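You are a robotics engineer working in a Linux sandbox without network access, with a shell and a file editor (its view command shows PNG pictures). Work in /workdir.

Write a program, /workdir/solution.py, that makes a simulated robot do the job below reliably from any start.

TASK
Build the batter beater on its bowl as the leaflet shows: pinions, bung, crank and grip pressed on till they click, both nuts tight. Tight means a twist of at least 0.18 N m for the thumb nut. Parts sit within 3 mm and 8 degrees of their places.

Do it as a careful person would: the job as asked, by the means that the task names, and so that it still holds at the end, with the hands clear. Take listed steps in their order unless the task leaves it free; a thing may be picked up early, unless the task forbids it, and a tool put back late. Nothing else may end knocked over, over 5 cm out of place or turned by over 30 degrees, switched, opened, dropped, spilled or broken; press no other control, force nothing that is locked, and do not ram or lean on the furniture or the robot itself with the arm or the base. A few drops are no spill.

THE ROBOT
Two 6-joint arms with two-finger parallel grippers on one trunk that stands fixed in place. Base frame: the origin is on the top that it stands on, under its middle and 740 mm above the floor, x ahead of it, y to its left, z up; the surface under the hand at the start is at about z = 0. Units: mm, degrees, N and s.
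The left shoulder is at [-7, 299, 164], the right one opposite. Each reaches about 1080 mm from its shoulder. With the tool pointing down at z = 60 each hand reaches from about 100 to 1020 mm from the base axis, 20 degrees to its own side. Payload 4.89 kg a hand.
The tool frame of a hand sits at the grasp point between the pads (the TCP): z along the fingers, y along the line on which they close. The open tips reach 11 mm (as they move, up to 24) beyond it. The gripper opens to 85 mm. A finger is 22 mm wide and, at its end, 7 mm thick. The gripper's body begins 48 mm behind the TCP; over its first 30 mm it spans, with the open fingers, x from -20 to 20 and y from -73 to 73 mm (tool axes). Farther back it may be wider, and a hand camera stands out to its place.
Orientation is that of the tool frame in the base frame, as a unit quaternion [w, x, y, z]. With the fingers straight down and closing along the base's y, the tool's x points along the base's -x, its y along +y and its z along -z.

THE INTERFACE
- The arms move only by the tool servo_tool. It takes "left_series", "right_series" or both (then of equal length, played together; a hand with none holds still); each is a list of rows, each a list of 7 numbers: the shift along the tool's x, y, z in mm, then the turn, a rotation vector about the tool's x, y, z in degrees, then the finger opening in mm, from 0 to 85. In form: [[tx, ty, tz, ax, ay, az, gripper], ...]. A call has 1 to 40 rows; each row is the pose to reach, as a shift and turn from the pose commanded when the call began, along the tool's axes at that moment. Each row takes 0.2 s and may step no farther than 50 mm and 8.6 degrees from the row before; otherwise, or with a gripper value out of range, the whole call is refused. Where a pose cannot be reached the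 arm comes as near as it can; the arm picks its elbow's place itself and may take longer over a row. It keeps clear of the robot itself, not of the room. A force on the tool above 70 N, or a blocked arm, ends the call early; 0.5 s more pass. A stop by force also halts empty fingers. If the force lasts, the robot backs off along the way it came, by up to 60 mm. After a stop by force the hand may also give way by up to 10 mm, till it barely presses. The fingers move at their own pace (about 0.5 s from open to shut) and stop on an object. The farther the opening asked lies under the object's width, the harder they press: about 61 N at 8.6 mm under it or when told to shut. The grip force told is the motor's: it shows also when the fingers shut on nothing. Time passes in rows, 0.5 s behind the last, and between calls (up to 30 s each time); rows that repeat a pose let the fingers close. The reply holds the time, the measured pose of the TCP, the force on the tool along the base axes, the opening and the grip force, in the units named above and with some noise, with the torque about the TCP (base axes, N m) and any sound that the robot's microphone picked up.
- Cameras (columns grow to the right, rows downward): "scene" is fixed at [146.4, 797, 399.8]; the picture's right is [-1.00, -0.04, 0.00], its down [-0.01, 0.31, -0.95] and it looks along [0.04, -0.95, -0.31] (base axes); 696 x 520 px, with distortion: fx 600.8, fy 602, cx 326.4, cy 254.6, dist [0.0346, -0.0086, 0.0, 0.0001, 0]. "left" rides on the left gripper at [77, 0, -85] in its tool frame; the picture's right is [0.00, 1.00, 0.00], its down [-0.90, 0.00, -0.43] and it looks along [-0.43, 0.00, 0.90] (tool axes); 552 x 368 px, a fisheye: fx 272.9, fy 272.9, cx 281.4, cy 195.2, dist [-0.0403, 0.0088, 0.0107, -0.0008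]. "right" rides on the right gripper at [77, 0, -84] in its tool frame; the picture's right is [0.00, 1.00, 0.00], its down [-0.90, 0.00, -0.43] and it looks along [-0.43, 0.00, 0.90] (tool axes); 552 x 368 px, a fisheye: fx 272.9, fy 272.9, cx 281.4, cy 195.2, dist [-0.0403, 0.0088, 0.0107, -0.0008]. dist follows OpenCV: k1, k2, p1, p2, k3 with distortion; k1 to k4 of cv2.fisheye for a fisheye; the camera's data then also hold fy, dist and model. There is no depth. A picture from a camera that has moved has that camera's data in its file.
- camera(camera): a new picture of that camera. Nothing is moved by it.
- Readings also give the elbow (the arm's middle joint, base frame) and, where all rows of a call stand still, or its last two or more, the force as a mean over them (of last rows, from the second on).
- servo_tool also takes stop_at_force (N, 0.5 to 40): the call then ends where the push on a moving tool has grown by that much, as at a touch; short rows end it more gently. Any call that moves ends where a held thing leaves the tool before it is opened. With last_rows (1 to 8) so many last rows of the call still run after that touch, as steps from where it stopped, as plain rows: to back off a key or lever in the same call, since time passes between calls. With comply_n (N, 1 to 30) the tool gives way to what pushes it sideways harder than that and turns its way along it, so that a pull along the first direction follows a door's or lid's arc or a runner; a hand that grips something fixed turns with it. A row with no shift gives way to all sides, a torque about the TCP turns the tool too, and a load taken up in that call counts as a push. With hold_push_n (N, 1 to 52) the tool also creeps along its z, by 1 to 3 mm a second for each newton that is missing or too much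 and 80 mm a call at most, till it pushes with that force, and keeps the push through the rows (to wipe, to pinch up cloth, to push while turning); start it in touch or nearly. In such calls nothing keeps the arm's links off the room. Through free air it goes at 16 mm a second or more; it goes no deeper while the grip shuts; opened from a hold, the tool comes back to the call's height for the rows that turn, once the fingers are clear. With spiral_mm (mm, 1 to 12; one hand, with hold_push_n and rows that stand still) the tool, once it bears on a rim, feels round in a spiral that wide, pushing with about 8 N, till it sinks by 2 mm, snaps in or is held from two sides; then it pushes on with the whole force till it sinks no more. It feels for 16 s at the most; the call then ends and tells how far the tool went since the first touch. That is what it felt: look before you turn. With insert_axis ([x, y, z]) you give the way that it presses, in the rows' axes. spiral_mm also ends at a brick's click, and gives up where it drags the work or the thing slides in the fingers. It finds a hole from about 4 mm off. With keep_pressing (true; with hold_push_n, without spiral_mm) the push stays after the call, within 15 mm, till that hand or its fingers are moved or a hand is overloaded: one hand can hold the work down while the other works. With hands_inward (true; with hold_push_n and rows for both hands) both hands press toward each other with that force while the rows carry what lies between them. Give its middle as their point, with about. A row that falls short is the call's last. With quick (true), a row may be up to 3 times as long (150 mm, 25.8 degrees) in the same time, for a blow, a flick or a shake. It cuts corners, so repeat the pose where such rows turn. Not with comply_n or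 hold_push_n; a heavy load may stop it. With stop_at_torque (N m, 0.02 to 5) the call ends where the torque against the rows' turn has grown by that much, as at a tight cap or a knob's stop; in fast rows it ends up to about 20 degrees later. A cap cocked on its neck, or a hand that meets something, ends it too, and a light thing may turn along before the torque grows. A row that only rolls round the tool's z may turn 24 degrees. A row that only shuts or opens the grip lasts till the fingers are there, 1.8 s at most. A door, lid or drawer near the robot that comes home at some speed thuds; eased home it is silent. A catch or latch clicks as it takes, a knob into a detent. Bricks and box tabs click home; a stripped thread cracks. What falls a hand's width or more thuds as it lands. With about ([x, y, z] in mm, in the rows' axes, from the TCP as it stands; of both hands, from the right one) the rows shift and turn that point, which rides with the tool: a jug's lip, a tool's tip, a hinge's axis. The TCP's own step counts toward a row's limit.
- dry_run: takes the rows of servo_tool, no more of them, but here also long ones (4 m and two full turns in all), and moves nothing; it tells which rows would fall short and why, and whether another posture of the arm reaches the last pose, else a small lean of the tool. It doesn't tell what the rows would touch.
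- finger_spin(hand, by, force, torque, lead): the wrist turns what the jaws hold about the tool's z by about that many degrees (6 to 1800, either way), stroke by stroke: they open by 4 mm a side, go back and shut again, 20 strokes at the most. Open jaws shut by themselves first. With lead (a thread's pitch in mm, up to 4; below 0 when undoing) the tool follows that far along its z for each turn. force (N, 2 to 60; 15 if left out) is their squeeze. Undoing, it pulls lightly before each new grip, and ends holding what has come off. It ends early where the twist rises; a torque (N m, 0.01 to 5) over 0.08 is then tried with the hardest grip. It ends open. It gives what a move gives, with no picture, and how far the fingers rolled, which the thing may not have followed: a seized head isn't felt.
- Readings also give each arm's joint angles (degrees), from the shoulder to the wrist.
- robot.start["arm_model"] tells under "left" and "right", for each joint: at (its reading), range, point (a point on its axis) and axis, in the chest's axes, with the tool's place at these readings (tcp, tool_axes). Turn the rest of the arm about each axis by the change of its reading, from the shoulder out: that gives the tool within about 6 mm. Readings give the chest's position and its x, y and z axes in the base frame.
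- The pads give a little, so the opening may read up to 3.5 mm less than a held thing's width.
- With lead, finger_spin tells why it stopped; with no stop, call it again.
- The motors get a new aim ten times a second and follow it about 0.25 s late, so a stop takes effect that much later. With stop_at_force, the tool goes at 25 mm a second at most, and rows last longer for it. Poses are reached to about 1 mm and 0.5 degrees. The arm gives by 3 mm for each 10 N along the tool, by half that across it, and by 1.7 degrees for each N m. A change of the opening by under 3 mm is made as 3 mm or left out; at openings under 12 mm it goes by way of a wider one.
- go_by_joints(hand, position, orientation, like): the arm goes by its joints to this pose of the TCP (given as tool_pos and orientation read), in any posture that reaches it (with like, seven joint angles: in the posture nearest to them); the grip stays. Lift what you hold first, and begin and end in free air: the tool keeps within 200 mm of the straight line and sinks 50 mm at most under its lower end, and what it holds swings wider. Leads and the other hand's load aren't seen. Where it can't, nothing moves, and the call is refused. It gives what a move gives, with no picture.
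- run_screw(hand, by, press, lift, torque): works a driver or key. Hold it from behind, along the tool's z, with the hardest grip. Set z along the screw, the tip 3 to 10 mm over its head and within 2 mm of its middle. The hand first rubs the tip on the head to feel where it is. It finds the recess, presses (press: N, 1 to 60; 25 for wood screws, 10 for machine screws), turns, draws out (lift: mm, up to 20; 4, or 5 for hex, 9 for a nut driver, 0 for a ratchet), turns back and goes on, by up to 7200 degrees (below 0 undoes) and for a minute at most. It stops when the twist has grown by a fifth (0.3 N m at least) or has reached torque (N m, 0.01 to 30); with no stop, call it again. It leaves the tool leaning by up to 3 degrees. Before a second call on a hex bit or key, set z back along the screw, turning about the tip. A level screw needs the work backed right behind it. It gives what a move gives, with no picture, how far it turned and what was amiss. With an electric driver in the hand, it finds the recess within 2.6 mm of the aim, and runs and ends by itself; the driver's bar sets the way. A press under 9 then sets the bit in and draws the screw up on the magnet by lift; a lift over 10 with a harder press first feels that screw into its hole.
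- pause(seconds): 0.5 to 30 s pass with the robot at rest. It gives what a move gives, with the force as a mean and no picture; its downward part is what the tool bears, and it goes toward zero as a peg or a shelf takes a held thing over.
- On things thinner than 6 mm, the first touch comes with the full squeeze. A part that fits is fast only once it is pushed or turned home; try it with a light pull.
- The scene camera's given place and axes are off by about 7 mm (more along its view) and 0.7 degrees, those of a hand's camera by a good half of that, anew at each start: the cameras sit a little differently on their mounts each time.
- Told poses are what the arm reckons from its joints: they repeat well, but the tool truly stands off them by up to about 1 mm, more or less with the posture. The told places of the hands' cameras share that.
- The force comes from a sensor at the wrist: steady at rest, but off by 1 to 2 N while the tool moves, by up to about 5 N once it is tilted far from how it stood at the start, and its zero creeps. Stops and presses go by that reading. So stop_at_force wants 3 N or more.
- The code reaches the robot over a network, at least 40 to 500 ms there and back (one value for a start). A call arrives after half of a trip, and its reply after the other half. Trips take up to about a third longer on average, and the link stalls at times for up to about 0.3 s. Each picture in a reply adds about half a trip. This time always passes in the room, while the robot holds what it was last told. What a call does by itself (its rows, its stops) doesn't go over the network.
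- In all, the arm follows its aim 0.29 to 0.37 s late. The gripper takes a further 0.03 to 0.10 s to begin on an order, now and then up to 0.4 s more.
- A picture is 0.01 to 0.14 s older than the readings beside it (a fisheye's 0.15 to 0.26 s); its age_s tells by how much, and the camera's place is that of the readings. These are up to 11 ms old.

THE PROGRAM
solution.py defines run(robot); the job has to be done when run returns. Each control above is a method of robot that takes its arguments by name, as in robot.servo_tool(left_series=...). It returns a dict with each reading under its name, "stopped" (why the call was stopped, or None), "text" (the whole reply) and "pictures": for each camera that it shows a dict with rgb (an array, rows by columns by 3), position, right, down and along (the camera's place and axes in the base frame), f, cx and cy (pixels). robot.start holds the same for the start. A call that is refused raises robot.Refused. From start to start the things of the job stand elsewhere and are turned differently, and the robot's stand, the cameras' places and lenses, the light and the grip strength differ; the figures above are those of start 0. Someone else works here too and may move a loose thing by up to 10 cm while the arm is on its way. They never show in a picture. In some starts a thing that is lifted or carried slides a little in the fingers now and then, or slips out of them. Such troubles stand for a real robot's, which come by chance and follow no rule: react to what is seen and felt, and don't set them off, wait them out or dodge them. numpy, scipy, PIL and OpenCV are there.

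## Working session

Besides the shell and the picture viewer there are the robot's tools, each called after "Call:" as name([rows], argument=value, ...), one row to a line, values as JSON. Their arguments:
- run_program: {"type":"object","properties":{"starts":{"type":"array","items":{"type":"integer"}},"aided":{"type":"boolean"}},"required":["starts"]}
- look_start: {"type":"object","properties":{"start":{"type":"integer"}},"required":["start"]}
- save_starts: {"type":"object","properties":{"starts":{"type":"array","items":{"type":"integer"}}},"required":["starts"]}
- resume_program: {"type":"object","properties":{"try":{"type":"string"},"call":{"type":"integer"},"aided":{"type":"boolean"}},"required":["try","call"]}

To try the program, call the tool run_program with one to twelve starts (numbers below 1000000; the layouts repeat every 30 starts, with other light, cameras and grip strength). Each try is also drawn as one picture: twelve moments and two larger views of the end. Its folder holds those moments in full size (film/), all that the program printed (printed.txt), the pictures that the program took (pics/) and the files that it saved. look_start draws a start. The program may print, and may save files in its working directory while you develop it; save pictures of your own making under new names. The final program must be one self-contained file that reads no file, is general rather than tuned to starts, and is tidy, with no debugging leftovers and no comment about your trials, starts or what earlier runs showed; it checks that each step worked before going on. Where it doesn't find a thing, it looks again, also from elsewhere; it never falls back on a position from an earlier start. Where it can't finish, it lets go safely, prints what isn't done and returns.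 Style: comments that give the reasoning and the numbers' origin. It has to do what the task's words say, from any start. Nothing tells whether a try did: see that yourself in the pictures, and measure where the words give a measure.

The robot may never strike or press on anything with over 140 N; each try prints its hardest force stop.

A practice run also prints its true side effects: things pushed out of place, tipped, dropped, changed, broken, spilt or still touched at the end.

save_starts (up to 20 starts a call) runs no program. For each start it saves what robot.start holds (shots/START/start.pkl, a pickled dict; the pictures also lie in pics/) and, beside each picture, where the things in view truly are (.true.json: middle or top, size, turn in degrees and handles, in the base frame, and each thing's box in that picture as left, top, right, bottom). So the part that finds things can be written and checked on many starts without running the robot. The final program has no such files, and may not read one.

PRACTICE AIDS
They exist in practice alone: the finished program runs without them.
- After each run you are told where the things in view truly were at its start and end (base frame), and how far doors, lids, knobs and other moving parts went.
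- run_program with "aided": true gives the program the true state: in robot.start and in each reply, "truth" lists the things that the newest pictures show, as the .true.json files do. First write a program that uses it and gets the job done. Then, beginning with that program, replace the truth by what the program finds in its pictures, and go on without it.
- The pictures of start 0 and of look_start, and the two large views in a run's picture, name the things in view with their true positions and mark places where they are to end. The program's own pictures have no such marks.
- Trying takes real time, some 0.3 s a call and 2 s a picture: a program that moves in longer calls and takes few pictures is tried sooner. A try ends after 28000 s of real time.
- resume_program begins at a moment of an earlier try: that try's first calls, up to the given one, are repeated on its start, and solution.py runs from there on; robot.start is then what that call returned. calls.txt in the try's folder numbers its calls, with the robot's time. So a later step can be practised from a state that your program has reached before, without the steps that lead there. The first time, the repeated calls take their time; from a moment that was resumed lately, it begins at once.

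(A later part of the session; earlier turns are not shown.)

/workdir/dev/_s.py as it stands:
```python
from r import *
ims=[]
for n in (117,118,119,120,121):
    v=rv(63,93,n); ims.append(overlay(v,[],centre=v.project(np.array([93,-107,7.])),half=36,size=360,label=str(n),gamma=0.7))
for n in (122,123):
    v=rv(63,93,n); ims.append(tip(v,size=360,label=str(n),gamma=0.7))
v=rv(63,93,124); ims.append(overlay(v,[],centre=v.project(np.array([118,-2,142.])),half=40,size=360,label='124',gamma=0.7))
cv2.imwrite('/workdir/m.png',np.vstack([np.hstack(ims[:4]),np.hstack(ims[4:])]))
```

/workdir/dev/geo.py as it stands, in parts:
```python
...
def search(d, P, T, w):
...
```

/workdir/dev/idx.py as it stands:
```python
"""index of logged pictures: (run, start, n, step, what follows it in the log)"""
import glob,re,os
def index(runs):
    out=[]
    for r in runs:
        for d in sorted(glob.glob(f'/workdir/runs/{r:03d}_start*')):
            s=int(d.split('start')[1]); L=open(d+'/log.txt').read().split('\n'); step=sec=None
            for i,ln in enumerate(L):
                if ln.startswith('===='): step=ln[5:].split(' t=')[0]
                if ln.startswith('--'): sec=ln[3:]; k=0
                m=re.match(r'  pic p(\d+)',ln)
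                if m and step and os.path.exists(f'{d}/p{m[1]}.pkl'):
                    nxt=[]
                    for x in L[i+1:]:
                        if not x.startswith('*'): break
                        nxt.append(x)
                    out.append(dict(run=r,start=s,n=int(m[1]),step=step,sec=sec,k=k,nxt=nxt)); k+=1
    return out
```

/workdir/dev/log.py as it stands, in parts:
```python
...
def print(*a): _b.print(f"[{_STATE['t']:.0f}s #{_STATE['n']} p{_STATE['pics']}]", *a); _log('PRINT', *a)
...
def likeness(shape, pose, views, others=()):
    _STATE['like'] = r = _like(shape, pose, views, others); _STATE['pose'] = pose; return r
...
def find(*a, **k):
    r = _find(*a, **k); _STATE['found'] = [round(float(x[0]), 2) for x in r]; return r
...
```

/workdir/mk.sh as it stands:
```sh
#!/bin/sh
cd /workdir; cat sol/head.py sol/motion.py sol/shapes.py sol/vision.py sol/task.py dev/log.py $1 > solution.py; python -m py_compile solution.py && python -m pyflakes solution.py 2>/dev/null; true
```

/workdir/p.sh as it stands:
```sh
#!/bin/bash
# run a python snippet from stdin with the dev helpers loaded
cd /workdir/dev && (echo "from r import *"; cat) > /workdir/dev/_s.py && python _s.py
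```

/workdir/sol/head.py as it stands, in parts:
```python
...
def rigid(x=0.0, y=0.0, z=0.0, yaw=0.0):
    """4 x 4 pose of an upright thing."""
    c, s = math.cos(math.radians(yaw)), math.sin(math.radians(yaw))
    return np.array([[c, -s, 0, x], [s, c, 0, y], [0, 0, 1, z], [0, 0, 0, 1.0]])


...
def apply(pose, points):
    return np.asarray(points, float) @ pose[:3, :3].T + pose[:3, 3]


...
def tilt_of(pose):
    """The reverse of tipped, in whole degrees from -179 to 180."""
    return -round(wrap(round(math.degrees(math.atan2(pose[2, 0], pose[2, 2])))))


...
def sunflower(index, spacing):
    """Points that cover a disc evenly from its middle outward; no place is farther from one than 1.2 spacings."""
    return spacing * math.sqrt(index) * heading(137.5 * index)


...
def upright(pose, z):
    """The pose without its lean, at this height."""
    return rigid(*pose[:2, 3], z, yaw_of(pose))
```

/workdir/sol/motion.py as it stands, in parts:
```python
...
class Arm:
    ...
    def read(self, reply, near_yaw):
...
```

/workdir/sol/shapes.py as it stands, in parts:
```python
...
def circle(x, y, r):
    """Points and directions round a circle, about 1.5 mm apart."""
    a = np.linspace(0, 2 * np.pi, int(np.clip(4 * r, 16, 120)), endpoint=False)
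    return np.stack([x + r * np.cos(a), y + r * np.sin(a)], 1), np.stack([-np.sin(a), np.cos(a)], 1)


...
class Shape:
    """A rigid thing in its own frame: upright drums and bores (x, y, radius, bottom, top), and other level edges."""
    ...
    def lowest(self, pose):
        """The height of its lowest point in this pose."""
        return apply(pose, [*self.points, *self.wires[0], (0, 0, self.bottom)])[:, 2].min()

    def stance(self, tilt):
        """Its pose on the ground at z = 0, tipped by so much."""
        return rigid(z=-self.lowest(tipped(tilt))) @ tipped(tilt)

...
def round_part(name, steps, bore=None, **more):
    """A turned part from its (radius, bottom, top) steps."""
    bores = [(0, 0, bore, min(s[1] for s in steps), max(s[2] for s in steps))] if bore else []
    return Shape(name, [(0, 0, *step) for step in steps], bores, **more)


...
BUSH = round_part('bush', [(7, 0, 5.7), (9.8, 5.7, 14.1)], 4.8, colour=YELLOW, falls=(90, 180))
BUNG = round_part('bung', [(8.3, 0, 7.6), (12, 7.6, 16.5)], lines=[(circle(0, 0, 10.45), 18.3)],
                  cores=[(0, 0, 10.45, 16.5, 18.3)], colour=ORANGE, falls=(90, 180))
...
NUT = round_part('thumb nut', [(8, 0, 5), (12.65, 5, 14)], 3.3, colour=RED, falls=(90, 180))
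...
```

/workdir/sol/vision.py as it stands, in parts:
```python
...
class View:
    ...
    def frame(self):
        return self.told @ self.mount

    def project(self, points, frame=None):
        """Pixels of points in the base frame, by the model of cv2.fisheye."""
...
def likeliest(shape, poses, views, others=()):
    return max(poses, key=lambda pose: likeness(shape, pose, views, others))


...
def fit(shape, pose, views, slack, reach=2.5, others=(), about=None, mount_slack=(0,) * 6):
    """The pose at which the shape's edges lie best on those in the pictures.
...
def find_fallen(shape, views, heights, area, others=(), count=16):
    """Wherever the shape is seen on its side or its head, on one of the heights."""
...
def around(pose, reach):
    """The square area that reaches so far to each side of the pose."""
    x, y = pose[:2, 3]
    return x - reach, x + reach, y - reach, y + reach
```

```bash
cd /workdir && time ./p.sh <<'E'
from idx import index
import re
def both(shape, views, xy, level):
    # upright
    seen=find(shape, views, [level], around(rigid(*xy),7), count=3, least=0.1)
    if not seen: return None
    up=fit(shape, seen[0][1], views,(1,1,1,0.2,0.2,0),3.5)
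    st=upright(up,level)@shape.stance(180)
    fl=fit(shape, likeliest(shape,[rigid(*sunflower(i,0.5))@st for i in range(40)],views), views,(1,1,1,0.2,0.2,0),2.5)
    r=shape.drums[0][2]
    col=[likeness(Shape('c',[],lines=[(circle(0,0,r+d),0)],cores=[(0,0,1,0,1)]),fl,views) for d in (-0.8,-0.4,0,0.4,0.8)]
    return f'up {likeness(shape,up,views):.2f} z{up[2,3]-level:.1f} head {likeness(shape,fl,views):.2f} z{fl[2,3]-st[2,3]:.1f} diff {likeness(shape,fl,views)-likeness(shape,up,views):+.2f} collar {np.round(col,2)}'
for run,s,ns,sh,xy,lv in [(63,93,(117,118,119),NUT,(93,-107),0),(63,93,(120,121),NUT,(93,-107),0),(54,60,(3,4,5),NUT,(57,-194),10),(54,60,(6,7),NUT,(57,-194),10),(54,60,(8,9),NUT,(400,160),0),(54,60,(10,11),NUT,(400,160),0),
   (63,89,(52,53,54),BUSH,(78,-128),10),(63,89,(55,56),BUSH,(78,-128),10),(63,89,(57,58),BUSH,(400,160),0),(63,89,(59,60),BUSH,(400,160),0)]:
    print('HEAD',run,s,ns,sh.name,both(sh,[rv(run,s,n) for n in ns],xy,lv))
for run,s,ns,sh,xy,lv in [(45,60,(50,51,52),BUSH,(22,-159),10),(45,60,(58,59,60),BUSH,(13,-227),10),(45,60,(71,72,73),BUNG,(171,-195),10),(45,60,(184,185),NUT,(64,-296),10),(45,61,(58,59),BUSH,(400,159),0),(54,60,(12,13),NUT,(418,157),0),(57,61,(23,24),BUNG,(400,161),0),(63,89,(65,66),BUSH,(399,157),0)]:
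    print('FOOT',run,s,ns,sh.name,both(sh,[rv(run,s,n) for n in ns],xy,lv))
I=index([63])
for name in ('thumb nut','bush','bung'):
  for e in I:
    if e['sec']=='take' and e['k']==1 and e['step'].startswith(name):
        vs=[rv(e['run'],e['start'],e['n']+k) for k in (-1,0)]
        t=apply(vs[1].tool,[0,0,24]); lv=10 if t[0]<300 and abs(t[1])>112 else 0
        print(e['start'],e['n'],name,both(SH[name],vs,t[:2],lv))
E
```

```text
HEAD 63 93 (117, 118, 119) thumb nut up 0.76 z-2.8 head 0.66 z1.7 diff -0.11 collar [0.37 0.4  0.38 0.34 0.36]
HEAD 63 93 (120, 121) thumb nut up 0.71 z-1.9 head 0.62 z2.0 diff -0.09 collar [0.42 0.32 0.28 0.26 0.28]
HEAD 54 60 (3, 4, 5) thumb nut up 0.73 z-3.5 head 0.73 z1.1 diff +0.00 collar [0.35 0.38 0.45 0.45 0.41]
HEAD 54 60 (6, 7) thumb nut up 0.56 z-2.5 head 0.66 z2.2 diff +0.10 collar [0.41 0.45 0.47 0.52 0.48]
HEAD 54 60 (8, 9) thumb nut up 0.77 z-4.0 head 0.80 z0.7 diff +0.03 collar [0.62 0.59 0.58 0.54 0.52]
HEAD 54 60 (10, 11) thumb nut up 0.74 z-2.5 head 0.79 z0.8 diff +0.06 collar [0.65 0.59 0.56 0.61 0.58]
HEAD 63 89 (52, 53, 54) bush up 0.59 z-4.1 head 0.57 z0.6 diff -0.02 collar [0.47 0.47 0.46 0.49 0.44]
HEAD 63 89 (55, 56) bush up 0.49 z-1.2 head 0.56 z2.0 diff +0.07 collar [0.45 0.52 0.48 0.45 0.42]
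HEAD 63 89 (57, 58) bush up 0.66 z-2.2 head 0.68 z1.2 diff +0.02 collar [0.47 0.6  0.6  0.57 0.5 ]
HEAD 63 89 (59, 60) bush up 0.66 z-1.5 head 0.77 z1.0 diff +0.11 collar [0.6  0.74 0.71 0.63 0.6 ]
FOOT 45 60 (50, 51, 52) bush up 0.75 z0.7 head 0.42 z1.4 diff -0.33 collar [0.39 0.46 0.48 0.46 0.44]
FOOT 45 60 (58, 59, 60) bush up 0.76 z0.6 head 0.39 z-0.8 diff -0.37 collar [0.36 0.44 0.46 0.46 0.47]
FOOT 45 60 (71, 72, 73) bung up 0.57 z0.6 head 0.44 z4.0 diff -0.14 collar [0.17 0.28 0.32 0.35 0.34]
FOOT 45 60 (184, 185) thumb nut up 0.82 z0.8 head 0.49 z5.4 diff -0.33 collar [ 0.   -0.04 -0.03  0.    0.07]
FOOT 45 61 (58, 59) bush up 0.77 z0.7 head 0.54 z5.2 diff -0.23 collar [0.45 0.49 0.52 0.55 0.56]
FOOT 54 60 (12, 13) thumb nut up 0.83 z0.7 head 0.47 z5.4 diff -0.36 collar [-0.03 -0.03  0.02  0.08  0.15]
FOOT 57 61 (23, 24) bung up 0.84 z0.3 head 0.58 z5.5 diff -0.25 collar [0.25 0.28 0.31 0.33 0.36]
FOOT 63 89 (65, 66) bush up 0.76 z1.1 head 0.54 z6.4 diff -0.22 collar [0.45 0.5  0.55 0.56 0.56]
86 98 thumb nut up 0.69 z1.9 head 0.33 z-1.5 diff -0.36 collar [ 0.01 -0.02 -0.01 -0.02  0.01]
86 103 thumb nut up 0.73 z1.0 head 0.33 z2.1 diff -0.40 collar [0.15 0.06 0.14 0.08 0.15]
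87 98 thumb nut up 0.71 z1.1 head 0.31 z1.0 diff -0.40 collar [-0.    0.05  0.01 -0.03 -0.02]
87 103 thumb nut up 0.76 z0.8 head 0.41 z3.2 diff -0.35 collar [0.2  0.22 0.27 0.26 0.24]
89 122 thumb nut up 0.69 z1.4 head 0.35 z1.6 diff -0.34 collar [-0.02 -0.06 -0.03  0.01  0.01]
89 127 thumb nut up 0.66 z0.7 head 0.33 z0.3 diff -0.34 collar [ 0.01 -0.03 -0.02  0.    0.04]
89 132 thumb nut up 0.71 z1.8 head 0.32 z-2.4 diff -0.39 collar [ 0.02 -0.   -0.01 -0.    0.04]
91 98 thumb nut up 0.75 z1.7 head 0.33 z1.9 diff -0.42 collar [-0.02 -0.   -0.02 -0.02  0.  ]
91 103 thumb nut up 0.75 z1.2 head 0.37 z-2.6 diff -0.38 collar [0.05 0.04 0.03 0.01 0.02]
92 99 thumb nut up 0.70 z0.6 head 0.33 z1.2 diff -0.37 collar [-0.  0.  0.  0. -0.]
92 104 thumb nut up 0.74 z0.3 head 0.43 z3.2 diff -0.31 collar [0.25 0.27 0.3  0.29 0.29]
93 103 thumb nut up 0.71 z1.8 head 0.32 z0.3 diff -0.39 collar [ 0.04  0.02  0.   -0.01  0.01]
93 108 thumb nut up 0.72 z2.1 head 0.38 z-1.4 diff -0.34 collar [ 0.01  0.02  0.02 -0.   -0.01]
93 113 thumb nut up 0.71 z0.7 head 0.31 z-1.1 diff -0.40 collar [-0.01 -0.    0.01  0.02  0.01]
93 121 thumb nut up 0.71 z-1.9 head 0.62 z2.0 diff -0.09 collar [0.42 0.32 0.28 0.26 0.28]
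94 104 thumb nut up 0.71 z1.5 head 0.34 z-0.4 diff -0.37 collar [0.03 0.01 0.   0.03 0.05]
94 109 thumb nut up 0.69 z1.6 head 0.32 z-0.8 diff -0.38 collar [-0.04  0.01  0.08  0.07 -0.07]
95 103 thumb nut up 0.75 z1.3 head 0.37 z-1.4 diff -0.38 collar [0.01 0.   0.   0.01 0.01]
95 108 thumb nut up 0.76 z1.0 head 0.43 z4.3 diff -0.33 collar [0.25 0.27 0.27 0.28 0.27]
86 42 bush up 0.70 z1.8 head 0.37 z-0.0 diff -0.34 collar [0.18 0.12 0.12 0.13 0.16]
86 47 bush up 0.70 z1.5 head 0.40 z0.3 diff -0.29 collar [0.32 0.26 0.26 0.19 0.2 ]
87 42 bush up 0.78 z1.1 head 0.46 z1.8 diff -0.32 collar [0.37 0.41 0.45 0.49 0.49]
87 47 bush up 0.71 z0.8 head 0.41 z-0.8 diff -0.30 collar [0.29 0.28 0.24 0.23 0.2 ]
88 42 bush up 0.64 z1.1 head 0.37 z-0.3 diff -0.27 collar [0.21 0.17 0.21 0.22 0.23]
88 47 bush up 0.57 z0.4 head 0.42 z0.5 diff -0.15 collar [0.   0.1  0.27 0.33 0.34]
89 43 bush up 0.63 z0.6 head 0.32 z-0.8 diff -0.31 collar [0.23 0.2  0.15 0.07 0.07]
89 48 bush up 0.55 z1.7 head 0.36 z0.3 diff -0.19 collar [0.13 0.15 0.2  0.16 0.11]
89 68 bush up 0.74 z1.1 head 0.50 z2.0 diff -0.24 collar [0.44 0.49 0.52 0.52 0.52]
90 49 bush up 0.74 z1.4 head 0.44 z1.5 diff -0.30 collar [0.32 0.37 0.39 0.43 0.4 ]
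90 54 bush up 0.67 z0.9 head 0.43 z-0.4 diff -0.24 collar [0.21 0.22 0.26 0.23 0.21]
91 42 bush up 0.70 z0.3 head 0.41 z-0.6 diff -0.29 collar [0.25 0.28 0.28 0.23 0.16]
91 47 bush up 0.69 z0.8 head 0.43 z0.3 diff -0.26 collar [0.16 0.18 0.3  0.32 0.27]
92 43 bush up 0.62 z0.3 head 0.37 z-1.8 diff -0.25 collar [0.29 0.3  0.26 0.26 0.28]
92 48 bush up 0.74 z0.9 head 0.48 z1.6 diff -0.26 collar [0.39 0.42 0.45 0.47 0.45]
93 42 bush up 0.80 z1.3 head 0.53 z2.3 diff -0.26 collar [0.35 0.44 0.5  0.53 0.51]
93 47 bush up 0.65 z1.3 head 0.35 z-0.9 diff -0.29 collar [0.34 0.38 0.42 0.41 0.42]
94 43 bush up 0.83 z1.5 head 0.53 z-0.4 diff -0.30 collar [0.39 0.38 0.37 0.36 0.39]
94 48 bush up 0.75 z1.7 head 0.48 z-0.1 diff -0.28 collar [0.38 0.42 0.49 0.5  0.51]
95 42 bush up 0.62 z0.6 head 0.35 z-0.6 diff -0.27 collar [0.23 0.18 0.16 0.17 0.1 ]
95 47 bush up 0.37 z-0.2 head 0.30 z1.7 diff -0.07 collar [0.26 0.28 0.28 0.27 0.29]
95 52 bush up 0.75 z1.4 head 0.51 z2.4 diff -0.25 collar [0.37 0.43 0.46 0.49 0.5 ]
86 52 bung up 0.76 z0.8 head 0.49 z2.0 diff -0.27 collar [0.17 0.21 0.26 0.3  0.29]
87 52 bung up 0.73 z0.6 head 0.44 z1.3 diff -0.28 collar [0.19 0.22 0.25 0.26 0.28]
88 52 bung up 0.76 z-0.2 head 0.49 z1.9 diff -0.27 collar [0.21 0.22 0.25 0.22 0.22]
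89 76 bung up 0.69 z1.4 head 0.44 z1.8 diff -0.25 collar [0.19 0.22 0.24 0.32 0.29]
91 52 bung up 0.67 z0.6 head 0.43 z1.9 diff -0.24 collar [0.17 0.23 0.25 0.24 0.26]
92 53 bung up 0.75 z-0.4 head 0.52 z1.3 diff -0.22 collar [0.22 0.26 0.3  0.32 0.32]
93 52 bung up 0.71 z1.0 head 0.43 z1.2 diff -0.28 collar [0.2  0.22 0.28 0.3  0.32]
94 53 bung up 0.77 z0.5 head 0.49 z4.6 diff -0.27 collar [0.19 0.17 0.17 0.19 0.24]
95 57 bung up 0.76 z0.4 head 0.48 z0.9 diff -0.27 collar [0.19 0.24 0.27 0.3  0.33]
real	0m11.691s
user	0m11.715s
sys	0m0.145s
```

```bash
cd /workdir && time ./p.sh <<'E'
def cur(shape, views, xy):
    a=find(shape, views,(10,0),around(rigid(*xy),12))[:1]
    b=find_fallen(shape, views,(10,0),around(rigid(*xy),12))
    h=[x for x in b if tilt_of(x[1])==180][:1]; s=[x for x in b if tilt_of(x[1])!=180][:1]
    return ' | '.join(f'{n} {x[0][0]:.2f} lv{shape.lowest(x[0][1]):.0f}' if x else f'{n} -' for n,x in (('up',a),('head',h),('side',s)))
for run,s,ns,sh,xy,lv in [(63,93,(117,118,119),NUT,(93,-107),0),(54,60,(3,4,5),NUT,(57,-194),10),(54,60,(8,9),NUT,(400,160),0),
   (63,89,(52,53,54),BUSH,(78,-128),10),(63,89,(57,58),BUSH,(400,160),0)]:
    print('HEAD',run,s,ns,sh.name,lv,cur(sh,[rv(run,s,n) for n in ns],xy))
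for run,s,ns,sh,xy,lv in [(45,60,(50,51,52),BUSH,(22,-159),10),(45,60,(58,59,60),BUSH,(13,-227),10),(45,60,(71,72,73),BUNG,(171,-195),10),(45,60,(184,185),NUT,(64,-296),10),(45,61,(58,59),BUSH,(400,159),0),(54,60,(12,13),NUT,(418,157),0),(57,61,(23,24),BUNG,(400,161),0),(63,89,(65,66),BUSH,(399,157),0)]:
    print('FOOT',run,s,ns,sh.name,lv,cur(sh,[rv(run,s,n) for n in ns],xy))
E
awk '/PRINT Trying again: the bush slipped/{p=1} p' runs/063_start90/log.txt | cut -c1-150 | grep -v "^  l.*opening': 60" | head -70
```

```text
HEAD 63 93 (117, 118, 119) thumb nut 0 up 0.77 lv0 | head 0.65 lv0 | side -
HEAD 54 60 (3, 4, 5) thumb nut 10 up 0.57 lv10 | head 0.71 lv10 | side -
HEAD 54 60 (8, 9) thumb nut 0 up 0.77 lv0 | head 0.79 lv0 | side -
HEAD 63 89 (52, 53, 54) bush 10 up 0.52 lv10 | head 0.58 lv10 | side -
HEAD 63 89 (57, 58) bush 0 up 0.62 lv0 | head 0.68 lv0 | side 0.32 lv0
FOOT 45 60 (50, 51, 52) bush 10 up 0.75 lv10 | head 0.41 lv10 | side -
FOOT 45 60 (58, 59, 60) bush 10 up 0.75 lv10 | head 0.41 lv10 | side -
FOOT 45 60 (71, 72, 73) bung 10 up 0.59 lv10 | head - | side -
FOOT 45 60 (184, 185) thumb nut 10 up 0.82 lv10 | head 0.41 lv10 | side -
FOOT 45 61 (58, 59) bush 0 up 0.78 lv0 | head 0.51 lv10 | side 0.36 lv0
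FOOT 54 60 (12, 13) thumb nut 0 up 0.83 lv0 | head 0.44 lv10 | side 0.31 lv0
FOOT 57 61 (23, 24) bung 0 up 0.83 lv0 | head 0.52 lv10 | side -
FOOT 63 89 (65, 66) bush 0 up 0.76 lv0 | head 0.56 lv10 | side -
PRINT Trying again: the bush slipped out.
==== bush (0, -34) t=329 #167
  l 331s #168 [158.3, -127.8, 214.8, -90.5, -0.1, -0.2] err [-0.6, -0.9, -0.2, -0.5, -0.1, -0.2] F [0.2, -0.2, -0.2] Mz 0.01 gap 60.5 0.1 {'opening': 
  pic p055 #169
  l 333s #170 [58.3, -127.5, 214.9, -90.0, -0.1, -0.2] err [-0.6, -0.6, -0.1, -0.0, -0.1, -0.2] F [0.5, -0.8, -0.3] Mz 0.03 gap 60.5 0.1 {'opening': 6
  pic p056 #171
  pic p057 #173
* survey post [120.9, -230.7, 10.0] 0 t0 | post [121.0, -164.4, 10.0] 0 t0 | bush [38.6, -45.8, 0.0] 0 t0 | crank [258.3, -180.3, 10.0] -0 t0 | drive 
-- inspect bush p58 [39.0, -46.0, 7.0] t0
  dry  12: the arm would meet the robot's body; short by 10.0 mm and 0.0 deg
  dry every row is in reach
* grasp [-58.5  -0. ] at [ 39. -46. 137.]
  l 355s #176 [38.5, -45.8, 136.8, -58.7, -0.1, -0.2] err [-0.1, -0.0, -0.2, -0.2, -0.1, -0.2] F [-0.1, -0.8, 0.0] Mz 0.03 gap 85.2 0.1 {'opening': 85
  pic p058 #177
  dry  3: the arm would meet the robot's body; short by 0.0 mm and 9.0 degre
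  dry  3: the arm would meet the robot's body; short by 0.0 mm and 9.0 degre
  dry  3: the arm would meet the robot's body; short by 0.0 mm and 9.0 degre
  no way
  dry  3: the arm would meet the robot's body; short by 0.0 mm and 9.0 degre
  dry  3: the arm would meet the robot's body; short by 0.0 mm and 9.0 degre
  dry  3: the arm would meet the robot's body; short by 0.0 mm and 9.0 degre
  no way
* inspected p59 None []
  pic p059 #185
  pic p060 #187
  pic p061 #189
* survey post [120.2, -164.4, 10.0] 0 t0 | thumb nut [4.2, -296.9, 10.0] 0 t0 | thumb nut [62.3, -296.8, 10.0] 0 t0 | post [120.6, -230.6, 10.0] 0 t0 
  pic p062 #191
  pic p063 #193
  pic p064 #195
* survey post [120.7, -165.4, 10.0] 0 t0 | crank [258.2, -181.3, 10.0] -0 t0 | drive gear [187.8, -168.9, 10.0] -0 t0 | pinion [62.7, -164.4, 10.0] 2 
  pic p065 #197
  pic p066 #199
  pic p067 #201
* survey post [120.4, -164.6, 10.0] 0 t0 | post [120.3, -231.0, 10.0] 0 t0 | thumb nut [62.2, -297.4, 10.0] 0 t0 | bung [184.8, -298.7, 10.0] 0 t0 | c
  pic p068 #203
  pic p069 #205
  pic p070 #207
* survey washer [120.6, -296.5, 10.0] 0 t0 | post [120.4, -230.2, 10.0] 0 t0 | bung [184.4, -297.7, 10.0] 0 t0 | thumb nut [62.3, -296.5, 10.0] 0 t0 |
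-- inspect bush p71 [193.0, -248.0, 17.0] t180
  dry every row is in reach
* grasp [-58.5  -0. ] at [ 193. -248.  102.]
  l 483s #209 [192.7, -247.7, 102.4, -58.5, 0.1, 0.1] err [0.2, -0.1, 0.4, -0.0, 0.1, 0.1] F [-0.1, -0.2, 0.6] Mz 0.0 gap 85.2 0.0 {'opening': 85}  
  pic p071 #210
  dry every row is in reach
* grasp [-135.   -0.] at [ 193. -248.  102.]
  l 487s #212 [192.8, -247.2, 101.9, -135.0, -0.0, 0.0] err [0.3, 0.4, -0.1, 0.0, 0.0, 0.0] F [0.2, -0.6, 0.5] Mz 0.01 gap 85.2 0.0 {'opening': 85}  
  pic p072 #213
  dry every row is in reach
* grasp [-211.5   -0. ] at [ 193. -248.  102.]
  l 492s #215 [192.9, -247.3, 101.7, -211.4, -0.1, 0.2] err [0.4, 0.3, -0.3, 0.1, -0.1, 0.2] F [0.4, 0.1, 0.5] Mz 0.0 gap 85.2 0.0 {'opening': 85}  
  pic p073 #216
* inspected p74 None []
  pic p074 #218
  pic p075 #220
  pic p076 #222
* survey bridge [262.4, 199.9, 10.0] 90 t0 | bush [190.0, 157.3, 24.1] -180 t180
-- inspect bush p77 [190.0, 157.0, 17.0] t180
  dry every row is in reach
* grasp [-58.5  -0. ] at [190. 157. 102.]
  l 529s #224 [189.6, 157.4, 102.6, -58.5, -0.1, 0.4] err [-0.4, 0.1, 0.5, -0.0, -0.1, 0.4] F [0.8, -0.4, 0.2] Mz 0.02 gap 85.2 0.0 {'opening': 85}  
  pic p077 #225
  dry every row is in reach
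* grasp [-135.   -0.] at [190. 157. 102.]
  l 533s #227 [189.8, 157.6, 102.3, -134.9, 0.1, -0.0] err [-0.2, 0.3, 0.2, 0.1, 0.1, -0.0] F [0.3, -0.4, 0.6] Mz 0.01 gap 85.2 0.1 {'opening': 85}  
  pic p078 #228
  dry every row is in reach
* grasp [-211.5   -0. ] at [190. 157. 102.]
  l 538s #230 [190.2, 157.2, 102.3, -211.6, 0.1, -0.1] err [0.2, -0.1, 0.2, -0.1, 0.1, -0.1] F [0.4, -0.6, 0.2] Mz 0.0 gap 85.2 0.0 {'opening': 85}  
  pic p079 #231
real	0m24.952s
user	0m24.999s
sys	0m0.143s
```

```bash
cd /workdir && ./p.sh <<'E'
ims=[]
for n in (55,56,58,59):
    v=rv(63,90,n); im=np.clip(v.rgb,0,255).astype(np.uint8).copy(); p=v.project(np.array([39,-45,7.])); cv2.circle(im,(int(p[0]),int(p[1])),22,(255,0,255),1)
    ims.append(cv2.resize(im,None,fx=1.4,fy=1.4,interpolation=cv2.INTER_CUBIC))
cv2.imwrite('/workdir/m.png',np.vstack([np.hstack(ims[:2]),np.hstack(ims[2:])])[...,::-1])
E
grep -B14 "PRINT Trying again: the bush slipped" runs/063_start90/log.txt | cut -c1-170
```

```text
  dry  11: the arm would meet the robot's body; short by 13.0 mm and 0.0 deg
  dry  13: the arm would meet the robot's body; short by 13.0 mm and 0.0 deg
  dry  4: the arm would meet the robot's body; short by 14.0 mm and 0.0 degr
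  dry  10: the arm would meet the robot's body; short by 5.0 mm and 0.0 degr
  dry every row is in reach
* grasp [-180.    5.] at [   6. -164.   41.]
  l 319s #161 [6.9, -164.3, 111.3, -179.8, 4.9, -0.0] err [0.5, 0.0, -0.1, 0.2, -0.1, -0.0] F [0.5, -0.5, 0.2] Mz -0.01 gap 34.7 0.0 {'opening': 35}  
  pic p053 #162
  l 323s #163 [6.9, -164.8, 41.9, -179.8, 4.9, -0.0] err [0.4, -0.5, 0.5, 0.2, -0.1, -0.0] F [0.2, -0.6, 0.2] Mz 0.0 gap 34.7 0.0 {'stop_at_force': 5}  
  pic p054 #164
  l 324s #165 [6.9, -164.8, 42.0, -179.8, 4.9, -0.0] err [] F [0.3, -1.0, 0.5] Mz 0.0 gap 20.1 54.6   
  l 326s #166 [6.9, -164.5, 65.9, -179.8, 4.9, -0.0] err [0.3, -0.1, -0.7] F [0.4, -1.1, -0.4] Mz -0.03 gap 20.1 54.6   
-- approach
  l 329s #167 [103.9, -91.9, 192.5, -124.1, 5.0, -0.2] err [-64.3, -48.1, -0.1, -37.3, 0.1, -0.2] F [0.3, -0.8, -0.5] Mz -0.01 gap 0.0 43.9  {'heard': 'thud', 'stopped in
PRINT Trying again: the bush slipped out.
```

View /workdir/m.png

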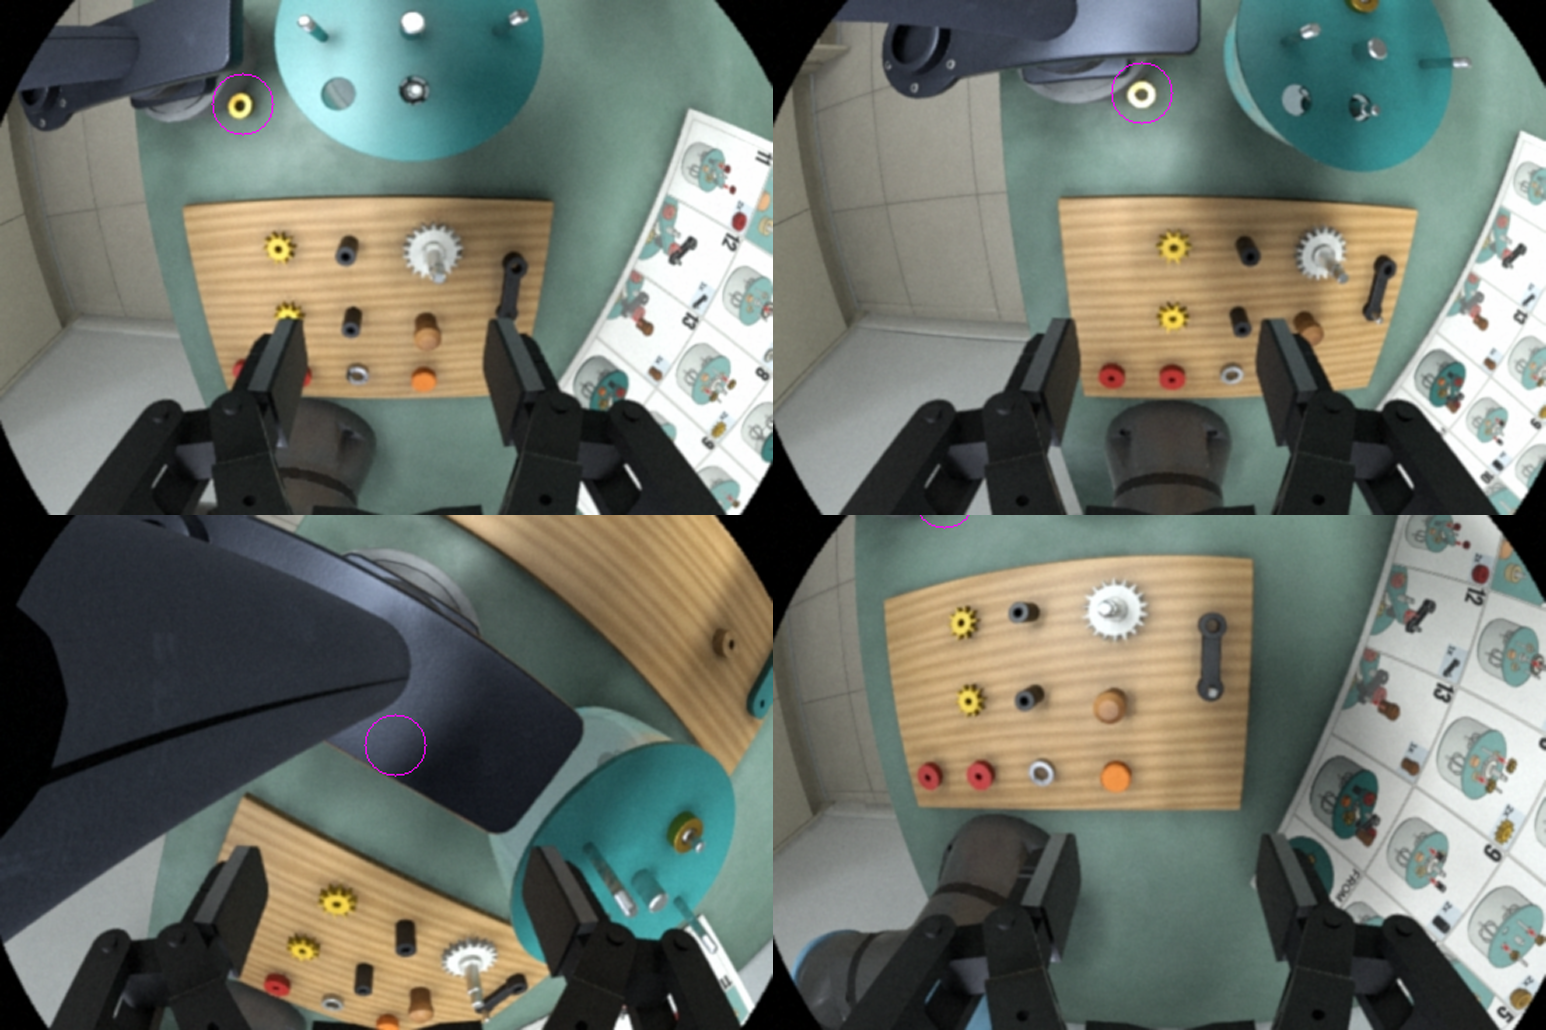

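```bash
cd /workdir && time ./p.sh <<'E'
from idx import index
def both(shape, views, xy, level):
    seen=find(shape, views, [level], around(rigid(*xy),7), count=3, least=0.1)
    out=[]
    for dz in (0,1):
        base=upright(seen[0][1],level+dz); sc=[]
        for st in (base, base@shape.stance(180)):
            p=fit(shape, likeliest(shape,[rigid(*sunflower(i,0.5))@st for i in range(40)],views), views,(1,1,0,0,0,0))
            sc.append(likeness(shape,p,views))
        out.append(round(sc[1]/sc[0],2))
    return out
H=[both(sh,[rv(run,s,n) for n in ns],xy,lv) for run,s,ns,sh,xy,lv in [(63,93,(117,118,119),NUT,(93,-107),0),(63,93,(120,121),NUT,(93,-107),0),(54,60,(3,4,5),NUT,(57,-194),10),(54,60,(6,7),NUT,(57,-194),10),(54,60,(8,9),NUT,(400,160),0),(54,60,(10,11),NUT,(400,160),0),
   (63,89,(52,53,54),BUSH,(78,-128),10),(63,89,(55,56),BUSH,(78,-128),10),(63,89,(57,58),BUSH,(400,160),0),(63,89,(59,60),BUSH,(400,160),0)]]
print('head',np.array(H).T)
H=[both(sh,[rv(run,s,n) for n in ns],xy,lv) for run,s,ns,sh,xy,lv in [(45,60,(50,51,52),BUSH,(22,-159),10),(45,60,(58,59,60),BUSH,(13,-227),10),(45,60,(71,72,73),BUNG,(171,-195),10),(45,60,(184,185),NUT,(64,-296),10),(45,61,(58,59),BUSH,(400,159),0),(54,60,(12,13),NUT,(418,157),0),(57,61,(23,24),BUNG,(400,161),0),(63,89,(65,66),BUSH,(399,157),0),(63,90,(55,56,57),BUSH,(39,-45),0)]]
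print('foot',np.array(H).T)
I=index([60,63])
for name in ('thumb nut','bush','bung'):
  H=[]
  for e in I:
    if e['sec']=='take' and e['k']==1 and e['step'].startswith(name):
        vs=[rv(e['run'],e['start'],e['n']+k) for k in (-1,0)]
        t=apply(vs[1].tool,[0,0,24]); lv=10 if t[0]<300 and abs(t[1])>112 else 0
        try: H.append(both(SH[name],vs,t[:2],lv))
        except IndexError: pass
  print(name,len(H),np.sort(np.array(H).T,1)[:,-10:])
E
```

```text
head [[0.85 0.84 1.25 1.17 1.03 1.12 1.11 1.09 1.1  1.15]
 [0.88 0.85 1.45 1.15 1.09 1.25 1.2  1.09 1.06 1.17]]
foot [[0.55 0.56 0.47 0.51 0.63 0.49 0.6  0.64 0.77]
 [0.57 0.56 0.65 0.51 0.66 0.51 0.61 0.65 0.8 ]]
thumb nut 39 [[0.49 0.5  0.5  0.51 0.51 0.51 0.51 0.52 0.53 0.84]
 [0.48 0.48 0.48 0.48 0.48 0.48 0.48 0.51 0.54 0.85]]
bush 43 [[0.67 0.67 0.67 0.67 0.68 0.68 0.68 0.71 0.8  0.95]
 [0.67 0.67 0.67 0.67 0.68 0.69 0.69 0.77 0.81 0.97]]
bung 19 [[0.61 0.62 0.62 0.62 0.62 0.63 0.63 0.64 0.64 0.68]
 [0.64 0.64 0.64 0.64 0.65 0.65 0.65 0.67 0.67 0.7 ]]
real	0m49.754s
user	0m49.641s
sys	0m0.268s
```

```bash
cd /workdir; for d in runs/063_start* runs/061_start* runs/060_start*; do echo "$d $(stat -c %y $d/printed.txt | cut -c12-19) first $(stat -c %y $(ls $d/pics/*.png | head -1) | cut -c12-19) birth $(stat -c %w $d | cut -c12-19)"; done; cat dev/resume.py; tail -5 runs/063_start86/calls.txt | cut -c1-200
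```

```text
runs/063_start86 22:51:19 first 00:00:00 birth 22:12:36
runs/063_start87 22:50:57 first 00:00:00 birth 22:12:23
runs/063_start88 22:40:13 first 00:00:00 birth 22:12:25
runs/063_start89 23:07:34 first 00:00:00 birth 22:12:35
runs/063_start90 22:27:02 first 00:00:00 birth 22:12:10
runs/063_start91 22:55:14 first 00:00:00 birth 22:12:10
runs/063_start92 22:50:29 first 00:00:00 birth 22:12:23
runs/063_start93 23:46:39 first 00:00:00 birth 22:12:10
runs/063_start94 22:52:28 first 00:00:00 birth 22:12:10
runs/063_start95 22:58:02 first 00:00:00 birth 22:12:24
runs/061_start76 20:46:35 first 00:00:00 birth 19:57:57
runs/061_start77 20:54:28 first 00:00:00 birth 19:57:52
runs/061_start78 20:39:59 first 00:00:00 birth 19:58:26
runs/061_start79 20:41:32 first 00:00:00 birth 19:57:20
runs/061_start80 20:16:02 first 00:00:00 birth 19:57:58
runs/061_start81 20:44:56 first 00:00:00 birth 19:58:21
runs/061_start82 20:31:18 first 00:00:00 birth 19:57:20
runs/061_start83 20:39:24 first 00:00:00 birth 19:58:00
runs/061_start84 20:42:33 first 00:00:00 birth 19:57:18
runs/061_start85 20:15:22 first 00:00:00 birth 19:57:19
runs/060_start66 15:04:07 first 00:00:00 birth 14:08:06
runs/060_start67 14:51:16 first 00:00:00 birth 14:08:08
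runs/060_start68 14:49:27 first 00:00:00 birth 14:08:36
runs/060_start69 14:49:03 first 00:00:00 birth 14:08:06
runs/060_start70 14:49:10 first 00:00:00 birth 14:08:22
runs/060_start71 14:56:26 first 00:00:00 birth 14:08:21
runs/060_start72 14:52:58 first 00:00:00 birth 14:08:09
runs/060_start73 14:51:28 first 00:00:00 birth 14:08:23
runs/060_start74 14:49:21 first 00:00:00 birth 14:08:35
runs/060_start75 14:54:15 first 00:00:00 birth 14:08:24
"""python dev/resume.py RUN START PIC < body : builds solution.py that goes on from that picture's state"""
import sys, pickle, subprocess, textwrap
run, start, n = map(int, sys.argv[1:4])
d = pickle.load(open(f'/workdir/runs/{run:03d}_start{start}/p{n:03d}.pkl', 'rb'))
L = lambda a: f'np.array({a.tolist()})'
src = f'''

def _resumed(robot):
    job = Job(robot)
    SH = {{s.name: s for s in (BOWL, WHISK, DECK, BUSH, BUNG, WASHER, GEAR, PINION, POST, BRIDGE, NUT, CRANK, GRIP)}}
    job.left.mount[:], job.right.mount[:] = {L(d['mounts'][0])}, {L(d['mounts'][1])}
    job.work, job.base = {L(d['work'])}, SH[{d['base']!r}]
    job.built = [{', '.join(f"(SH[{k!r}], {L(p)})" for k, p in d['built'])}]
    job.to_do = (ON_BOWL + ON_DECK)[-{d['todo']}:]
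    left, right = job.left, job.right
    for h in (left, right):
        h.read(robot.start, h.yaw); h.aim = h.pose.copy(); h.opening = min(h.gap, 85)
    def show(tag, *names):
        t = robot.camera(camera='scene')['truth']; t = t['things'] if isinstance(t, dict) else t
        _log('SHOW', tag, [(x['name'], x['centre'], x['yaw'], x['tilt']) for x in t if any(n in x['name'] for n in names)])
{textwrap.indent(sys.stdin.read(), '    ')}

def run(robot):
    try: _resumed(_Spy(robot))
    except Exception: _log(_tb.format_exc()); _b.print(_tb.format_exc()[-600:])
'''
open('/workdir/dev/x.py', 'w').write(src)
subprocess.run(['/workdir/mk.sh', 'dev/x.py'])
print('picture was call', d['call'])
499 999.3 s servo_tool
500 1000.4 s servo_tool
501 1002.2 s servo_tool
502 1002.3 s camera
503 1006.9 s servo_tool
```

```bash
cd /workdir && ./p.sh <<'E'
from scipy.optimize import least_squares
vs=[rv(63,90,n) for n in (55,56,58)]
px=np.array([(172,49),(304,37),(359,233)])
r=least_squares(lambda p: np.concatenate([v.project(p)-q for v,q in zip(vs,px)]),[70,-30,60]); print(r.x,r.fun)
z=r.x[2]
for q in [(421,144),(232,160),(250,28),(293,105)]:
    print(least_squares(lambda p: vs[2].project(np.r_[p,z])-q,[70,30]).x)
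print(vs[2].frame[:3,3])
# stands
v=rv(63,88,98); 
best=max(((likeness(round_part('s',[(r,0,h)],3.3),rigid(x,y,10),[v,rv(63,88,95)]),r,h,x,y) for r in (8,8.5,9,9.5,10) for h in (10,12,14) for x in (191,192,193) for y in (244,245,246)))
print(best)
E
grep -n "dry" runs/063_start90/log.txt | tail -12; sed -n 165,180p runs/063_start90/calls.txt
```

```text
[ 75.55 -27.03 103.62] [-2.98 -0.75  3.13  2.42  0.01 -1.56]
[72.86 29.13]
[  0.42 -27.1 ]
[-22.74  28.7 ]
[10.87  8.66]
[ -0.52  17.53 221.49]
(np.float32(0.57519096), 10, 14, 192, 245)
270:  dry  3: the arm would meet the robot's body; short by 0.0 mm and 9.0 degre
271:  dry  3: the arm would meet the robot's body; short by 0.0 mm and 9.0 degre
272:  dry  3: the arm would meet the robot's body; short by 0.0 mm and 9.0 degre
274:  dry  3: the arm would meet the robot's body; short by 0.0 mm and 9.0 degre
275:  dry  3: the arm would meet the robot's body; short by 0.0 mm and 9.0 degre
276:  dry  3: the arm would meet the robot's body; short by 0.0 mm and 9.0 degre
308:  dry every row is in reach
312:  dry every row is in reach
316:  dry every row is in reach
329:  dry every row is in reach
333:  dry every row is in reach
337:  dry every row is in reach
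165 324.5 s servo_tool
166 325.9 s servo_tool
167 328.8 s servo_tool
168 331.2 s servo_tool
169 331.3 s camera
170 333.1 s servo_tool
171 333.1 s camera
172 334.8 s servo_tool
173 334.9 s camera
174 352.8 s dry_run
175 352.9 s dry_run
176 355.3 s servo_tool
177 355.4 s camera
178 355.5 s dry_run
179 355.6 s dry_run
180 355.7 s dry_run
```

```bash
cd /workdir && python - <<'E'
import glob,re
for d in sorted(glob.glob('runs/063_start*')):
    L=open(d+'/log.txt').read().split('====')[1:]
    for i,b in enumerate(L):
        n=b.count('  lined')
        prev=i and L[i-1].count('  lined')>20
        if n>=7 or prev or ('nut' in b[:12] and n):
            held=re.findall(r'\* held (\[.*?\]) like (\S+)',b); work=re.findall(r'\* work True (\[.*?\])',b); ln=re.findall(r'lined (\[.*?\]) miss (\[.*?\]) z (\S+)',b)
            w=[eval(x) for x in work]
            print(d[-2:],b[:20].split('(')[0],n,'held',held[-1][0],held[-1][1],'last',ln[-1][0],'z',ln[-1][2],'work',[(x[0],x[1],x[2]) for x in w[-3:]])
E
```

```text
86  thumb nut  1 held [-0.1, -0.63, -28.12, 5.21, -0.02, -89.75] 0.59 last [46.  0.] z 47.5 work [(186.86, -16.92, 93.44), (186.56, -16.51, 93.81), (186.62, -16.94, 93.72)]
86  thumb nut  1 held [0.33, -0.75, -27.18, 10.01, -0.04, -89.76] 0.71 last [-46.   0.] z 47.5 work [(190.63, -12.2, 94.47), (190.47, -12.07, 94.65), (190.54, -12.72, 94.07)]
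87  thumb nut  1 held [-0.26, 0.13, -27.91, 4.72, 0.01, -90.09] 0.74 last [46.  0.] z 47.5 work [(168.74, -3.49, 93.25), (168.74, -3.39, 93.52), (169.39, -3.17, 93.6)]
87  thumb nut  1 held [0.71, 0.16, -27.62, 9.8, -0.01, -89.91] 0.79 last [-46.   0.] z 47.5 work [(172.2, -1.64, 94.51), (172.17, -1.68, 94.09), (172.87, -2.51, 93.94)]
88  washer  28 held [0.03, -0.55, -25.54, 0.0, -0.0, -55.16] 0.76 last [-1.11  0.89] z 24.0 work [(160.73, -17.83, 93.69), (160.95, -18.11, 93.85)]
88  washer  3 held [-0.35, -0.62, -24.87, -0.2, 0.14, -55.16] 0.78 last [-0.31  0.28] z 23.7 work [(160.16, -17.96, 93.58), (160.48, -18.38, 93.71), (160.0, -18.35, 93.6)]
89  washer  7 held [-0.22, 0.17, -24.5, -0.18, 0.13, -54.84] 0.64 last [-0.27  0.99] z 24.3 work [(166.5, -28.96, 93.61), (166.16, -29.11, 93.8), (165.83, -28.32, 93.72)]
89  thumb nut  28 held [0.34, 0.06, -27.37, 4.84, 0.01, -90.08] 0.74 last [44.89  0.89] z 47.3 work [(166.35, -29.8, 93.69), (166.12, -29.97, 93.71)]
89  thumb nut  2 held [0.55, 0.09, -27.49, 4.86, 0.0, -90.0] 0.74 last [46.  0.] z 47.5 work [(167.15, -30.56, 93.27), (167.15, -30.56, 93.59), (166.74, -30.48, 93.83)]
89  thumb nut  1 held [1.39, 0.0, -27.67, 10.09, -0.01, -89.93] 0.74 last [-46.   0.] z 47.5 work [(169.12, -29.59, 93.85), (169.23, -29.79, 94.06), (168.88, -30.24, 93.59)]
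91  thumb nut  1 held [-0.17, 0.08, -28.35, 5.02, 0.01, -90.07] 0.76 last [46.  0.] z 47.5 work [(173.51, -29.11, 93.33), (173.9, -28.85, 93.81), (173.39, -28.77, 93.49)]
91  thumb nut  1 held [1.05, 0.04, -26.77, 10.02, 0.0, -90.0] 0.77 last [-46.   0.] z 47.5 work [(175.81, -25.72, 93.65), (175.98, -26.05, 94.06), (175.9, -26.03, 93.61)]
92  bung  7 held [0.47, 0.2, -32.38, -0.25, 0.0, -89.92] 0.54 last [-40.57 -31.41] z 1.2 work [(166.45, -20.63, 93.31), (166.63, -20.14, 93.85), (166.69, -19.93, 93.5)]
92  thumb nut  1 held [0.8, 0.13, -27.16, 4.98, -0.0, -89.99] 0.67 last [46.  0.] z 47.5 work [(167.02, -22.2, 93.51), (166.77, -22.18, 93.79), (166.6, -22.62, 93.88)]
92  thumb nut  1 held [0.47, 0.45, -26.3, 9.73, -0.04, -89.76] 0.74 last [-46.   0.] z 47.5 work [(167.48, -21.56, 93.7), (167.56, -21.51, 93.86), (168.1, -21.94, 93.47)]
93  thumb nut  28 held [1.14, 0.29, -26.71, 5.02, 0.0, -90.0] 0.72 last [44.89  0.89] z 45.9 work [(158.46, -19.01, 93.41), (158.47, -19.23, 93.73)]
93  thumb nut  23 held [0.54, -0.09, -24.46, 4.9, -0.01, -89.92] 0.72 last [46.79  0.58] z 45.4 work [(158.08, -18.33, 93.69), (158.02, -18.68, 93.76), (158.47, -18.23, 93.77)]Traceback (most recent call last):
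  File "<stdin>", line 10, in <module>
IndexError: list index out of range
```

```bash
cd /workdir && python - <<'E'
import glob,re,numpy as np
import matplotlib; matplotlib.use('Agg')
E
python - <<'E'
import glob,re,numpy as np
for s,name,k in ((88,'washer',0),(88,'washer',1),(89,'thumb',0),(89,'thumb',1),(93,'thumb',0),(93,'thumb',1)):
    L=[b for b in open(f'/workdir/runs/063_start{s}/log.txt').read().split('====')[1:] if b.startswith(' '+name)][k].split('\n')
    out=[]
    for i,l in enumerate(L):
        if l.startswith('  lined'):
            a=eval(re.search(r'#\d+ (\[[^]]*\])',L[i+1])[1]); F=eval(re.search(r'F (\[[^]]*\])',L[i+1])[1])
            p=re.search(r'lined (\[.*?\]) miss (\[.*?\])',l); q=np.array(p[1].strip('[]').split(),float)+np.array(p[2].strip('[]').split(),float)
            out.append(f"({q[0]-46*(name=='thumb'):.1f},{q[1]:.1f}) z{a[2]} F{F[2]:.0f}")
    print(s,name,k,' '.join(out))
E
```

```text
88 washer 0 (-0.3,0.0) z141.2 F1 (-0.2,-0.0) z140.1 F0 (0.4,-0.6) z141.2 F0 (1.3,0.6) z140.7 F0 (-0.9,-0.5) z142.6 F1 (0.7,-0.6) z141.2 F0 (-0.5,0.4) z141.1 F1 (-0.3,-1.0) z141.8 F1 (1.3,0.2) z140.2 F1 (-1.0,-0.1) z141.3 F0 (0.9,-2.0) z142.3 F1 (0.6,1.3) z140.1 F0 (-1.4,-0.7) z141.7 F1 (1.5,-0.5) z141.3 F1 (-0.8,1.1) z140.8 F1 (-0.3,-1.7) z142.1 F1 (0.6,-0.7) z142.1 F1 (-0.9,-0.8) z142.3 F1 (0.6,-0.1) z141.8 F1 (-0.8,0.4) z141.2 F1 (0.0,-0.8) z142.0 F1 (0.7,0.8) z140.3 F2 (-0.9,0.3) z140.6 F1 (1.1,-1.0) z142.2 F1 (0.1,1.0) z140.4 F1 (-1.4,-1.4) z142.2 F2 (1.4,0.2) z141.4 F1 (-0.8,0.6) z140.2 F1
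88 washer 1 (-97.8,-262.3) z37.3 F1 (-0.6,0.6) z140.3 F0 (-0.1,0.1) z119.7 F1
89 thumb 0 (-0.4,0.6) z164.6 F0 (-0.6,0.1) z164.6 F1 (0.1,-0.8) z164.6 F1 (0.6,0.5) z164.5 F0 (-0.9,-0.3) z164.7 F1 (0.8,-0.6) z164.5 F1 (-0.2,1.1) z164.6 F1 (-0.7,-0.7) z164.6 F1 (1.1,0.6) z164.6 F1 (-1.2,0.7) z164.7 F1 (0.6,-0.9) z164.5 F1 (0.5,1.5) z164.8 F0 (-1.2,-0.6) z166.2 F0 (1.4,-0.3) z167.6 F1 (-0.9,0.9) z164.4 F1 (-0.2,-1.5) z164.5 F1 (0.0,0.5) z164.6 F1 (-0.7,-0.2) z164.5 F1 (0.2,0.1) z164.7 F1 (-0.6,0.9) z164.6 F1 (-0.4,-0.5) z164.4 F0 (0.3,0.6) z164.7 F1 (-1.4,0.9) z164.8 F1 (0.6,-0.8) z164.5 F1 (-0.2,1.2) z164.6 F1 (-1.4,-1.0) z164.5 F1 (1.2,0.0) z166.3 F-0 (-1.3,0.9) z167.7 F1
89 thumb 1 (-173.8,-282.2) z39.9 F1 (-0.9,0.1) z163.4 F0
93 thumb 0 (-0.2,-0.1) z164.3 F0 (0.1,0.1) z164.5 F0 (0.1,-0.7) z164.5 F0 (0.2,0.6) z164.7 F0 (-0.8,-0.1) z164.8 F0 (0.7,-0.7) z164.6 F1 (-0.2,0.9) z164.5 F0 (-0.6,-1.8) z164.8 F0 (1.2,0.6) z164.9 F0 (-1.2,0.4) z165.1 F0 (0.4,-1.4) z166.5 F-0 (1.0,1.8) z167.5 F0 (-1.2,-0.8) z166.3 F-0 (1.8,-0.4) z167.8 F-0 (-0.8,1.3) z164.8 F-1 (0.1,-1.7) z167.5 F0 (-0.1,0.4) z166.6 F0 (-0.8,-1.1) z166.5 F-0 (0.7,-0.5) z166.7 F0 (-0.6,0.5) z164.3 F0 (-0.4,-0.7) z164.5 F1 (0.4,0.7) z164.4 F0 (-1.4,-0.7) z164.2 F1 (0.9,-0.9) z164.9 F1 (-0.9,0.8) z164.8 F1 (-0.8,-0.9) z164.5 F0 (1.1,0.3) z164.3 F0 (-1.4,0.8) z164.5 F0
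93 thumb 1 (-110.9,-308.4) z39.4 F1 (-0.3,-0.4) z162.6 F0 (-1.1,-0.5) z161.6 F0 (-0.3,-0.8) z161.4 F-0 (0.1,0.3) z161.9 F0 (-1.0,-0.5) z163.3 F-0 (0.6,-0.2) z163.9 F-0 (-0.7,0.8) z163.3 F-0 (-0.6,-0.8) z163.2 F-0 (1.3,0.4) z164.4 F0 (-2.2,0.4) z163.4 F0 (0.4,-1.3) z162.4 F-0 (0.3,1.4) z163.5 F0 (-1.2,-0.3) z163.1 F-0 (0.6,-0.4) z164.2 F-0 (-0.7,1.1) z163.7 F0 (-0.2,-1.3) z163.2 F0 (-0.0,1.0) z163.6 F0 (-0.4,-0.3) z161.4 F1 (1.2,-0.3) z161.4 F0 (-0.2,0.9) z161.5 F0 (-0.4,-0.7) z161.5 F0 (0.7,0.5) z161.3 F0Traceback (most recent call last):
  File "<stdin>", line 2, in <module>
ModuleNotFoundError: No module named 'matplotlib'
```

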